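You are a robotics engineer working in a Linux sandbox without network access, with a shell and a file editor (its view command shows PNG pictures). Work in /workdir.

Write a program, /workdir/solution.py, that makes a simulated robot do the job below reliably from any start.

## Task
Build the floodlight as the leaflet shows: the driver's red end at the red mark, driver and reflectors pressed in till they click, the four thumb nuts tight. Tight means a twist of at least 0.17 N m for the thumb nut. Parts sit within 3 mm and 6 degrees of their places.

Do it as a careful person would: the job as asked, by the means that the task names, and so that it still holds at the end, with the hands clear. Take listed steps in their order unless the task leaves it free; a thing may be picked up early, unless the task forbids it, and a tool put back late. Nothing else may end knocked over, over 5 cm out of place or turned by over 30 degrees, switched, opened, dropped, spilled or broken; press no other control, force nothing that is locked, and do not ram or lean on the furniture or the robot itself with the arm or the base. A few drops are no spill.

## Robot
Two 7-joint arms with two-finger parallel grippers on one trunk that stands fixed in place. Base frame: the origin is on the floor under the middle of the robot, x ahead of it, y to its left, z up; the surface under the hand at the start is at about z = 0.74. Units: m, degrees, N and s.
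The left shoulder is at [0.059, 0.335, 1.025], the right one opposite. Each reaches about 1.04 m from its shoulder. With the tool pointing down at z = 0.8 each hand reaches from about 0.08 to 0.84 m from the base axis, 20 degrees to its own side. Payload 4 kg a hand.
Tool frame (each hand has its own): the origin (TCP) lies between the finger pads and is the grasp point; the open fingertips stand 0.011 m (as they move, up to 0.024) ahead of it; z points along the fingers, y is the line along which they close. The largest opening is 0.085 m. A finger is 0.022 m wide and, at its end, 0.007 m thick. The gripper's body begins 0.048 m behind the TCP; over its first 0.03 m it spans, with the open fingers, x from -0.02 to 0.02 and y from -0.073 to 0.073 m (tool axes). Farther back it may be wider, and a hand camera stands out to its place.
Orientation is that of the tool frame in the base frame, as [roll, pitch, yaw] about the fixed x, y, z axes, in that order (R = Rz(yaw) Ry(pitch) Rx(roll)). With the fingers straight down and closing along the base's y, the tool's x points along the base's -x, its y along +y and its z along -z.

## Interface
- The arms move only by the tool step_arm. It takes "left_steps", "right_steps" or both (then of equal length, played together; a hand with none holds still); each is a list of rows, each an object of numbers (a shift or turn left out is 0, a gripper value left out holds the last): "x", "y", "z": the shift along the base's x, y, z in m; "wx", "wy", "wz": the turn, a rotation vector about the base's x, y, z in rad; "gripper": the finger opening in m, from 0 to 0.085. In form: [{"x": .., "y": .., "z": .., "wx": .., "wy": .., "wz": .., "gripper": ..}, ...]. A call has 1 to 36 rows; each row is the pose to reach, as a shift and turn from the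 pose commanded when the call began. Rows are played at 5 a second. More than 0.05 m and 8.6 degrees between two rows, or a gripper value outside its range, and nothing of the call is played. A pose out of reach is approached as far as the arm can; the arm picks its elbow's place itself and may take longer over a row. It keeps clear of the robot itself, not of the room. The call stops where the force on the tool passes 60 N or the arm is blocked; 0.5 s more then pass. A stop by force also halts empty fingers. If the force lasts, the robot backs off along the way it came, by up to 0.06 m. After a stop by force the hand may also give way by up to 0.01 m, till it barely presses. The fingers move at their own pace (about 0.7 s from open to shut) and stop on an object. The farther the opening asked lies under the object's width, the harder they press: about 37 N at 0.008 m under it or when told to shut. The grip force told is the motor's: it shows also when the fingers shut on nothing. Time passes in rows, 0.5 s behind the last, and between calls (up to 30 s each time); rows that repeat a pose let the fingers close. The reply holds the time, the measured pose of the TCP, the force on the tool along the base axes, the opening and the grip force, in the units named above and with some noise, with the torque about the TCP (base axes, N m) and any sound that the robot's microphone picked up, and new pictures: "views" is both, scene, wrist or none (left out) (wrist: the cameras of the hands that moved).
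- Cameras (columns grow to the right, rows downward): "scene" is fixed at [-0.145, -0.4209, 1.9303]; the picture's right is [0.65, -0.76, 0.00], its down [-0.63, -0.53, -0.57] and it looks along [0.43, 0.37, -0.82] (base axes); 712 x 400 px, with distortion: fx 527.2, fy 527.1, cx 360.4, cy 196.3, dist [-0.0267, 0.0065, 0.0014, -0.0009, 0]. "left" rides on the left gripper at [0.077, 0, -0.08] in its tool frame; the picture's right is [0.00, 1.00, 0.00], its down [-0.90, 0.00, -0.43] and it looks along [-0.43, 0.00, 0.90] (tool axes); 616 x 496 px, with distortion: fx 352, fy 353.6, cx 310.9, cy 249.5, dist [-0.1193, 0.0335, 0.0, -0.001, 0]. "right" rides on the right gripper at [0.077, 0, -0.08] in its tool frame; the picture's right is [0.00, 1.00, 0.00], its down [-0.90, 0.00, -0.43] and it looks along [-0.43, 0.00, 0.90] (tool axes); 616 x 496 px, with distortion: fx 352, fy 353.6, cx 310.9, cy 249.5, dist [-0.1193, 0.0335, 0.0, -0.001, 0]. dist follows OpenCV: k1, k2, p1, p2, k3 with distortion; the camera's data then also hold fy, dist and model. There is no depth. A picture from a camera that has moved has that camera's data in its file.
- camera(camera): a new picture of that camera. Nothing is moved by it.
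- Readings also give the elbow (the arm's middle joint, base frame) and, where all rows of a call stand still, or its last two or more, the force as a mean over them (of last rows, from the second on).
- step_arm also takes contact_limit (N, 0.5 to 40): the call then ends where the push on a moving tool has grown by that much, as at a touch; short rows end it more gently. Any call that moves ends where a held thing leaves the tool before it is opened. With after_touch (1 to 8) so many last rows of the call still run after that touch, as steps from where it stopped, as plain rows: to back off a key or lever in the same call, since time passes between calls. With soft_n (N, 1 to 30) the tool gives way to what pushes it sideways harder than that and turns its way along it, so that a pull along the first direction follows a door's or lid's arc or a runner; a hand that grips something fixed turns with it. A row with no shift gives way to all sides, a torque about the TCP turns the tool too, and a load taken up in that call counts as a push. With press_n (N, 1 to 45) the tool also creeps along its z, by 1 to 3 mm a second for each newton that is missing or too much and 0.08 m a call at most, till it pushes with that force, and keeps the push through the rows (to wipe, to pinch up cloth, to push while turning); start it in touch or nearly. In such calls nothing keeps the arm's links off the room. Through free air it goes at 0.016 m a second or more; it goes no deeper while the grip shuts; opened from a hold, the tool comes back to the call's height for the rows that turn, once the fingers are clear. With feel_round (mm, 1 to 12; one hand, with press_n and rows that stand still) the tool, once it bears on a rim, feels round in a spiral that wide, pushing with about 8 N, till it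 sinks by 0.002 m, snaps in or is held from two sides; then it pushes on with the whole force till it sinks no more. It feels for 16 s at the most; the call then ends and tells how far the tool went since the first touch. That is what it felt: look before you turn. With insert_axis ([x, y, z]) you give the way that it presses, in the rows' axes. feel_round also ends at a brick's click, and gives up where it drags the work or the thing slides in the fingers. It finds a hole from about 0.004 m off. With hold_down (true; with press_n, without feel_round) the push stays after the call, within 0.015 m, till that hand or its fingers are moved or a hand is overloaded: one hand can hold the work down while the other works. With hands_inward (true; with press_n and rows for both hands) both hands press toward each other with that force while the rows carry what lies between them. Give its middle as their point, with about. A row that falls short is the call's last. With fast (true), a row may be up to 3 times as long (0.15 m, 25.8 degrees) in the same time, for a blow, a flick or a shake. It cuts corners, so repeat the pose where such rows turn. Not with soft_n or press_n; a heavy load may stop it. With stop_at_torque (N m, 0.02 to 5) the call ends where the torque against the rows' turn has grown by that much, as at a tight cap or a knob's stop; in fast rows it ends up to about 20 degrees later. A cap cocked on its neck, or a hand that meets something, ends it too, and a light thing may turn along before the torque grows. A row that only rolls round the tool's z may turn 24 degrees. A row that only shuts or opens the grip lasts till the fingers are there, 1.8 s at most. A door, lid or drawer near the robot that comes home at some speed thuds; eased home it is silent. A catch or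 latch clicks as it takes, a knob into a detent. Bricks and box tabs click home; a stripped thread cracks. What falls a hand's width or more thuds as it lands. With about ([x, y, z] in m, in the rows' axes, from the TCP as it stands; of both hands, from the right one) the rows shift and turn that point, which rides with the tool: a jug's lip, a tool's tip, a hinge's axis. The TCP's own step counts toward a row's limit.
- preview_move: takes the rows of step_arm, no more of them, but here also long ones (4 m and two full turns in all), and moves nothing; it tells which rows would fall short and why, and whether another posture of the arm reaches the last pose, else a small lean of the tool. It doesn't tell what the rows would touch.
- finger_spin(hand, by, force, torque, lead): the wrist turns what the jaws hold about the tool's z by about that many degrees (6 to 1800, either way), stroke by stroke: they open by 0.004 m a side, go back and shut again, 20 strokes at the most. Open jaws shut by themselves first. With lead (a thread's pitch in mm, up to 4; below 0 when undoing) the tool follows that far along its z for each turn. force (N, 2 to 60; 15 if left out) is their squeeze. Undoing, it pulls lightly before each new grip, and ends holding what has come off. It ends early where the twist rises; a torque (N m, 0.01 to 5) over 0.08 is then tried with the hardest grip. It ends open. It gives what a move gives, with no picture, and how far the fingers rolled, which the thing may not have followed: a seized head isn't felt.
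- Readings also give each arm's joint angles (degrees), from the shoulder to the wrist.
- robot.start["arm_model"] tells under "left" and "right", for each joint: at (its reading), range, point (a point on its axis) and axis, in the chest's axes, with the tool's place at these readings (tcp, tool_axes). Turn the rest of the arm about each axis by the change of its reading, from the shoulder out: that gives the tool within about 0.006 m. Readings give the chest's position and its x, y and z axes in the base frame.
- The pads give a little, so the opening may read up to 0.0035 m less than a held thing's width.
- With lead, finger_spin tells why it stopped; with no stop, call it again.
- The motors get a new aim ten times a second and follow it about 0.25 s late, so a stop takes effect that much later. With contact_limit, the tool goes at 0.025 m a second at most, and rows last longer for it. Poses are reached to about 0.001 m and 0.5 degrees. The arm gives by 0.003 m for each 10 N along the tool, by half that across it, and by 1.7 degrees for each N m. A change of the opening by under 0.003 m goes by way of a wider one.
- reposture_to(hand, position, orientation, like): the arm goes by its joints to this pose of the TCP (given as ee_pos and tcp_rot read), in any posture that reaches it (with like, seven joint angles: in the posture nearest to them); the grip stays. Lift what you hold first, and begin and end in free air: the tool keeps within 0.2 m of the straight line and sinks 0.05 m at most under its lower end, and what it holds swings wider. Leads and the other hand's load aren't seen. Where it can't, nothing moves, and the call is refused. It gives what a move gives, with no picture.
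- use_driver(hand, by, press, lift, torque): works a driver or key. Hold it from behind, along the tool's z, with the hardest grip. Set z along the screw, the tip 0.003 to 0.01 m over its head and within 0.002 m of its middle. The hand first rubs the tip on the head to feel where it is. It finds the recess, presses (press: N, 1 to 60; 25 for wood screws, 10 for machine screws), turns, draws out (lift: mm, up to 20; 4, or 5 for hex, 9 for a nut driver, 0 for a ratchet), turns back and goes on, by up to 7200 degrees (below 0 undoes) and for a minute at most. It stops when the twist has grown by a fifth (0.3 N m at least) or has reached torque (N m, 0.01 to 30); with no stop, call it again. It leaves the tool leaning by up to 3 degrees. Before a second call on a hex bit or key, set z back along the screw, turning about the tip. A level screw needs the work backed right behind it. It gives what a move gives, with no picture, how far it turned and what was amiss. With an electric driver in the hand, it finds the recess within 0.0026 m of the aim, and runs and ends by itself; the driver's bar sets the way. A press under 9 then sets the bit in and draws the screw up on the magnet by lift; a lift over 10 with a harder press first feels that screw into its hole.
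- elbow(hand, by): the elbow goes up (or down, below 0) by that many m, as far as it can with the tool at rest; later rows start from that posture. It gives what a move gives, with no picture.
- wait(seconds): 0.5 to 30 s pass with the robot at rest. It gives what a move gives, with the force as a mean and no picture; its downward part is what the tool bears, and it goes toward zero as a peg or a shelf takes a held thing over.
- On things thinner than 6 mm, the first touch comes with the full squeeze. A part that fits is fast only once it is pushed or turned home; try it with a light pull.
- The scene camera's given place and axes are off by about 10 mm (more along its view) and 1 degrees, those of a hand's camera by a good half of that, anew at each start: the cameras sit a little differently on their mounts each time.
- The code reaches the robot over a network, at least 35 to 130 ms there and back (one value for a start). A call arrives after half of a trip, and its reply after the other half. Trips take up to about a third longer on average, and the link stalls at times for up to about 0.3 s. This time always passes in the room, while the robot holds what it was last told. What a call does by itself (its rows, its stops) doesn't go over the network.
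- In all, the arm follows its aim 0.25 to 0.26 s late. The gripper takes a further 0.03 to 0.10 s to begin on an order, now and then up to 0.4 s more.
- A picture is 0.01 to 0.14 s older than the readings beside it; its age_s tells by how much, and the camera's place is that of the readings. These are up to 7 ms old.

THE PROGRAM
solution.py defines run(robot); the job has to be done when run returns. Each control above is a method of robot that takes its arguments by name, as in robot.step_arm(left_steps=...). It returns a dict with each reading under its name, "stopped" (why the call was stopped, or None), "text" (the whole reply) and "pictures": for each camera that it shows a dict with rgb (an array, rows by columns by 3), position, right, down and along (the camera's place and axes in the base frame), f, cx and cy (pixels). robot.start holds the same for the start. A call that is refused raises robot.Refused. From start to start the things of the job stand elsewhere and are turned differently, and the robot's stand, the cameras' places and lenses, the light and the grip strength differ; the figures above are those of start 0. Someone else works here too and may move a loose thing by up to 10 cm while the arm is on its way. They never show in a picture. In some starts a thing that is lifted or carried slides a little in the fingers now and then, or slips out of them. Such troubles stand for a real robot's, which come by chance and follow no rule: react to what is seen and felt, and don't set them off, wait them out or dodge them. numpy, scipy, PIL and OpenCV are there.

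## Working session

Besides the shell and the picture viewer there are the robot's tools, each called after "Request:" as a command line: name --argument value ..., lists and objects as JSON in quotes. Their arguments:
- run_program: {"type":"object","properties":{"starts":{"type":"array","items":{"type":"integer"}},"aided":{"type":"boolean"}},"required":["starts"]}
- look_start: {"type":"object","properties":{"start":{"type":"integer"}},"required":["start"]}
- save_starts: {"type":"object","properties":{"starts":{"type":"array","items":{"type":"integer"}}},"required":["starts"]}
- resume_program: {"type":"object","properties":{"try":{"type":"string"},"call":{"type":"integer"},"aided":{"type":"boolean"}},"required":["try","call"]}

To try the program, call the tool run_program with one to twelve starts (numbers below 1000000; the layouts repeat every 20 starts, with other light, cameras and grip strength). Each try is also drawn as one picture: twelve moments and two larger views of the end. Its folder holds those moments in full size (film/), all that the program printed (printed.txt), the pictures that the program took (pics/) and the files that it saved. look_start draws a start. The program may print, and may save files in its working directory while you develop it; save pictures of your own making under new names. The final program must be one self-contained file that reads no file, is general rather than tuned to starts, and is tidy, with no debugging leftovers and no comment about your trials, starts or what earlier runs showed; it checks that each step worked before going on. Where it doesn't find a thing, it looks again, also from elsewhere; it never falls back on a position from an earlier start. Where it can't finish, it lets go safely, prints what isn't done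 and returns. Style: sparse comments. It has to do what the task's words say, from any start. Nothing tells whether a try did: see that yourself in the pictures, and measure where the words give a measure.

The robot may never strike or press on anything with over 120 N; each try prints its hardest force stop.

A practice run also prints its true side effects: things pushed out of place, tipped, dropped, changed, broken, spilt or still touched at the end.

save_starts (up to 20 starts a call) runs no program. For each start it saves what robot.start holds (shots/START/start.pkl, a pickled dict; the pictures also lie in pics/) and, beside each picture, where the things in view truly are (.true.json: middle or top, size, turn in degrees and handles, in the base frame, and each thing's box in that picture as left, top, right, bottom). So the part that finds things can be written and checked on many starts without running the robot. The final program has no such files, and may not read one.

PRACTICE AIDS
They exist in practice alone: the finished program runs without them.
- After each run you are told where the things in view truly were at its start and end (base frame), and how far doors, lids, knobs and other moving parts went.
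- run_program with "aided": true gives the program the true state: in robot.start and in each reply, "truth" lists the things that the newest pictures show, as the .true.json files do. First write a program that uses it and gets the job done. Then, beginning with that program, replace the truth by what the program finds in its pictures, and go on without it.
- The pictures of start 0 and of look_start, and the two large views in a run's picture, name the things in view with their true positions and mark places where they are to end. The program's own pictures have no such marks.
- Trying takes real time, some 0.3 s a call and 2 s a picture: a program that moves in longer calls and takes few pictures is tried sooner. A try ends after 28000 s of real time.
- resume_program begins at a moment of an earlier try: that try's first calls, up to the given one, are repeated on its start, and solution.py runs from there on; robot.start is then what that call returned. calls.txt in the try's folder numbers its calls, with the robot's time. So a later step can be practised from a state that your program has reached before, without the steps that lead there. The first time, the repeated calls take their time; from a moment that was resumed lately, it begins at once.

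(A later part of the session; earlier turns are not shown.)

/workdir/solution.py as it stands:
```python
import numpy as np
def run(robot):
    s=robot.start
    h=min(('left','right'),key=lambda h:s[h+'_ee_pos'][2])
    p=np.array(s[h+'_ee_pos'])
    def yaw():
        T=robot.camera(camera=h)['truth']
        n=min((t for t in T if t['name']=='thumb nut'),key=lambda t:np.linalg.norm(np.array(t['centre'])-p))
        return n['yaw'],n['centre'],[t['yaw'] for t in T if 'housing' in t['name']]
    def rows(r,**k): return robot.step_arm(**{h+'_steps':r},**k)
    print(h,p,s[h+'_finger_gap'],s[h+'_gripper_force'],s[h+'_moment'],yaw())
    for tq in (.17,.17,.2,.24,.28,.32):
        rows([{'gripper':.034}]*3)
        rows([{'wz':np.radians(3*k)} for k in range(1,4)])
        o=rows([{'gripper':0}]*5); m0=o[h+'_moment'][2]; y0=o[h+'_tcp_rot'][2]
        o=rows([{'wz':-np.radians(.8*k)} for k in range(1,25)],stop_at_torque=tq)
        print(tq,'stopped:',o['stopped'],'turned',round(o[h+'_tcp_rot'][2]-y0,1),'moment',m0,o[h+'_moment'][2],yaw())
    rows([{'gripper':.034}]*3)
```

Request:
resume_program --try "044_start102" --call 952 --aided true

```text
start 102: the program ran to its end; ended at 2909 s after 32 calls; force stops 0; side effects: none; picture: runs/045_start102/film.png
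truly, at the start (base frame, m): floodlight housing middle [0.408, 0.238, 0.772], turned 10.0 degrees; led module middle [0.487, -0.012, 0.759], turned -94.0 degrees; led module middle [0.482, -0.084, 0.759], turned -94.0 degrees; led module middle [0.476, -0.156, 0.759], turned -94.0 degrees; seal frame middle [0.4, 0.512, 0.76], turned -91.0 degrees; glazed cover middle [0.564, 0.51, 0.778], turned -91.0 degrees; led driver middle [0.553, -0.089, 0.758], turned -94.0 degrees; reflector cup middle [0.582, 0.092, 0.749], turned -88.0 degrees; reflector cup middle [0.469, 0.083, 0.749], turned 32.0 degrees; reflector cup middle [0.393, -0.206, 0.749], turned 47.0 degrees; thumb nut middle [0.385, 0.085, 0.748], turned -131.0 degrees; thumb nut middle [0.318, -0.04, 0.754], turned 140.0 degrees; thumb nut middle [0.332, -0.1, 0.754], turned 86.0 degrees; thumb nut middle [0.399, -0.127, 0.754], turned -88.0 degrees; address label middle [0.595, -0.345, 0.815], turned -90.0 degrees; floodlight parts board middle [0.442, -0.081, 0.747], turned -94.0 degrees
truly, at the end (base frame, m): floodlight housing middle [0.407, 0.239, 0.772], turned 10.0 degrees; led module middle [0.414, 0.203, 0.763], turned -170.0 degrees; led module middle [0.463, 0.212, 0.763], turned -170.0 degrees; led module middle [0.364, 0.194, 0.763], turned 10.0 degrees; seal frame middle [0.409, 0.224, 0.788], turned 10.0 degrees; glazed cover middle [0.409, 0.224, 0.811], turned 10.0 degrees; led driver middle [0.403, 0.26, 0.77], turned 10.0 degrees; reflector cup middle [0.414, 0.203, 0.776], turned -175.0 degrees; reflector cup middle [0.364, 0.194, 0.776], turned 117.0 degrees; reflector cup middle [0.463, 0.212, 0.776], turned 176.0 degrees; thumb nut middle [0.366, 0.049, 0.748], turned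 -149.0 degrees; thumb nut middle [0.318, -0.04, 0.754], turned 140.0 degrees; thumb nut middle [0.331, -0.099, 0.754], turned 33.0 degrees; thumb nut middle [0.484, 0.3, 0.805], turned -18.0 degrees; floodlight cover board middle [0.476, 0.511, 0.749], turned -91.0 degrees; floodlight leaflet middle [0.805, 0.188, 0.873], turned -80.0 degrees
left [0.4837 0.2995 0.8253] 0.0244 20.4 [0.09, -0.09, 0.15] (-16.0, [0.484, 0.299, 0.805], [10.0])
0.17 stopped: stopped in row 6 (left hand): the torque grew by the amount asked; the commanded pose is now the measured one turned -4.1 moment -0.12 -0.13 (-16.0, [0.484, 0.299, 0.805], [10.0])
0.17 stopped: stopped in row 13 (left hand): the torque grew by the amount asked; the commanded pose is now the measured one turned -8.9 moment -0.02 -0.1 (-16.0, [0.484, 0.299, 0.805], [10.0])
0.2 stopped: stopped in row 14 (left hand): the torque grew by the amount asked; the commanded pose is now the measured one turned -10.0 moment 0.07 -0.05 (-16.0, [0.484, 0.299, 0.805], [10.0])
0.24 stopped: stopped in row 16 (left hand): the torque grew by the amount asked; the commanded pose is now the measured one turned 348.4 moment -0.01 0.03 (-17.0, [0.484, 0.299, 0.805], [10.0])
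0.28 stopped: stopped in row 16 (left hand): the torque grew by the amount asked; the commanded pose is now the measured one turned 349.4 moment -0.09 -0.11 (-17.0, [0.484, 0.299, 0.805], [10.0])
0.32 stopped: stopped in row 15 (left hand): the torque grew by the amount asked; the commanded pose is now the measured one turned 349.5 moment 0.04 -0.02 (-18.0, [0.484, 0.3, 0.805], [10.0])
```

```bash
cd /workdir && cp tmp/solution_044.py solution.py && cmp solution.py runs/044_start101/solution.py && echo identical-to-tested && python3 -m py_compile solution.py; grep -nE 'LOG|TRUE|CALLS|truth|open\(|pickle|imread|imwrite|np\.load' solution.py; grep -nE '^(import|from) ' solution.py; grep -nE '#' solution.py | cut -c1-170; head -12 solution.py
```

```text
identical-to-tested
6:import contextlib
7:import copy
8:import itertools
9:import re
11:import cv2
12:import numpy as np
13:from scipy import fft, ndimage, optimize
14:from scipy.spatial.transform import Rotation
23:# ---------------------------------------------------------------- geometry
82:# ---------------------------------------------------------------- shapes (mm)
84:# An edge's tone weighs R, G, B so that the sum rises toward the inside of its outline.
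216:HELD_CUP = Shape(  # what the hand's own camera shows of it
268:# ---------------------------------------------------------------- pictures
367:        self.seat = None  # its pose in the housing, once it is built in
491:# ---------------------------------------------------------------- finding things
580:    # A large outline matches only at about its true height.
688:    else:  # a round part rolls between the fingers, and one shot tells its distance poorly
732:# ---------------------------------------------------------------- arms
855:            if slipped:  # the late report of a loss that is known already
945:# ---------------------------------------------------------------- the bench
979:        # A wide strange thing is the leaflet, which leans back from its front edge.
980:        # The others count as 0.1 m high, and a label may stand out from their upper half.
1062:# ---------------------------------------------------------------- the job
1089:WEDGED, HOPELESS = 16, 40  # costs of a part's best grip: it is dragged free first, or it is left alone
1091:TIGHT, RUN_UP_TORQUE, FINAL_TORQUE = 0.17, 0.22, 0.3  # N m
1158:        self.origins = {}  # where the large parts lay, to put them back there
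1159:        self.uneven = []  # the modules' pedestals and the board with rails
1160:        self.blemishes = []  # oddments that were there from the beginning
1165:    # ---- looking
1331:    # ---- moving
1377:    # ---- choosing
1480:    # ---- picking and setting down
1654:    # ---- fitting
"""Builds the floodlight: driver, LED modules, reflectors, seal, cover, thumb nuts.

Things are located by fitting their edges to the hand cameras' pictures.
Poses are 4x4 matrices; lengths are in m, except in the shape drawings (mm).
"""
import contextlib
import copy
import itertools
import re

import cv2
import numpy as np
```

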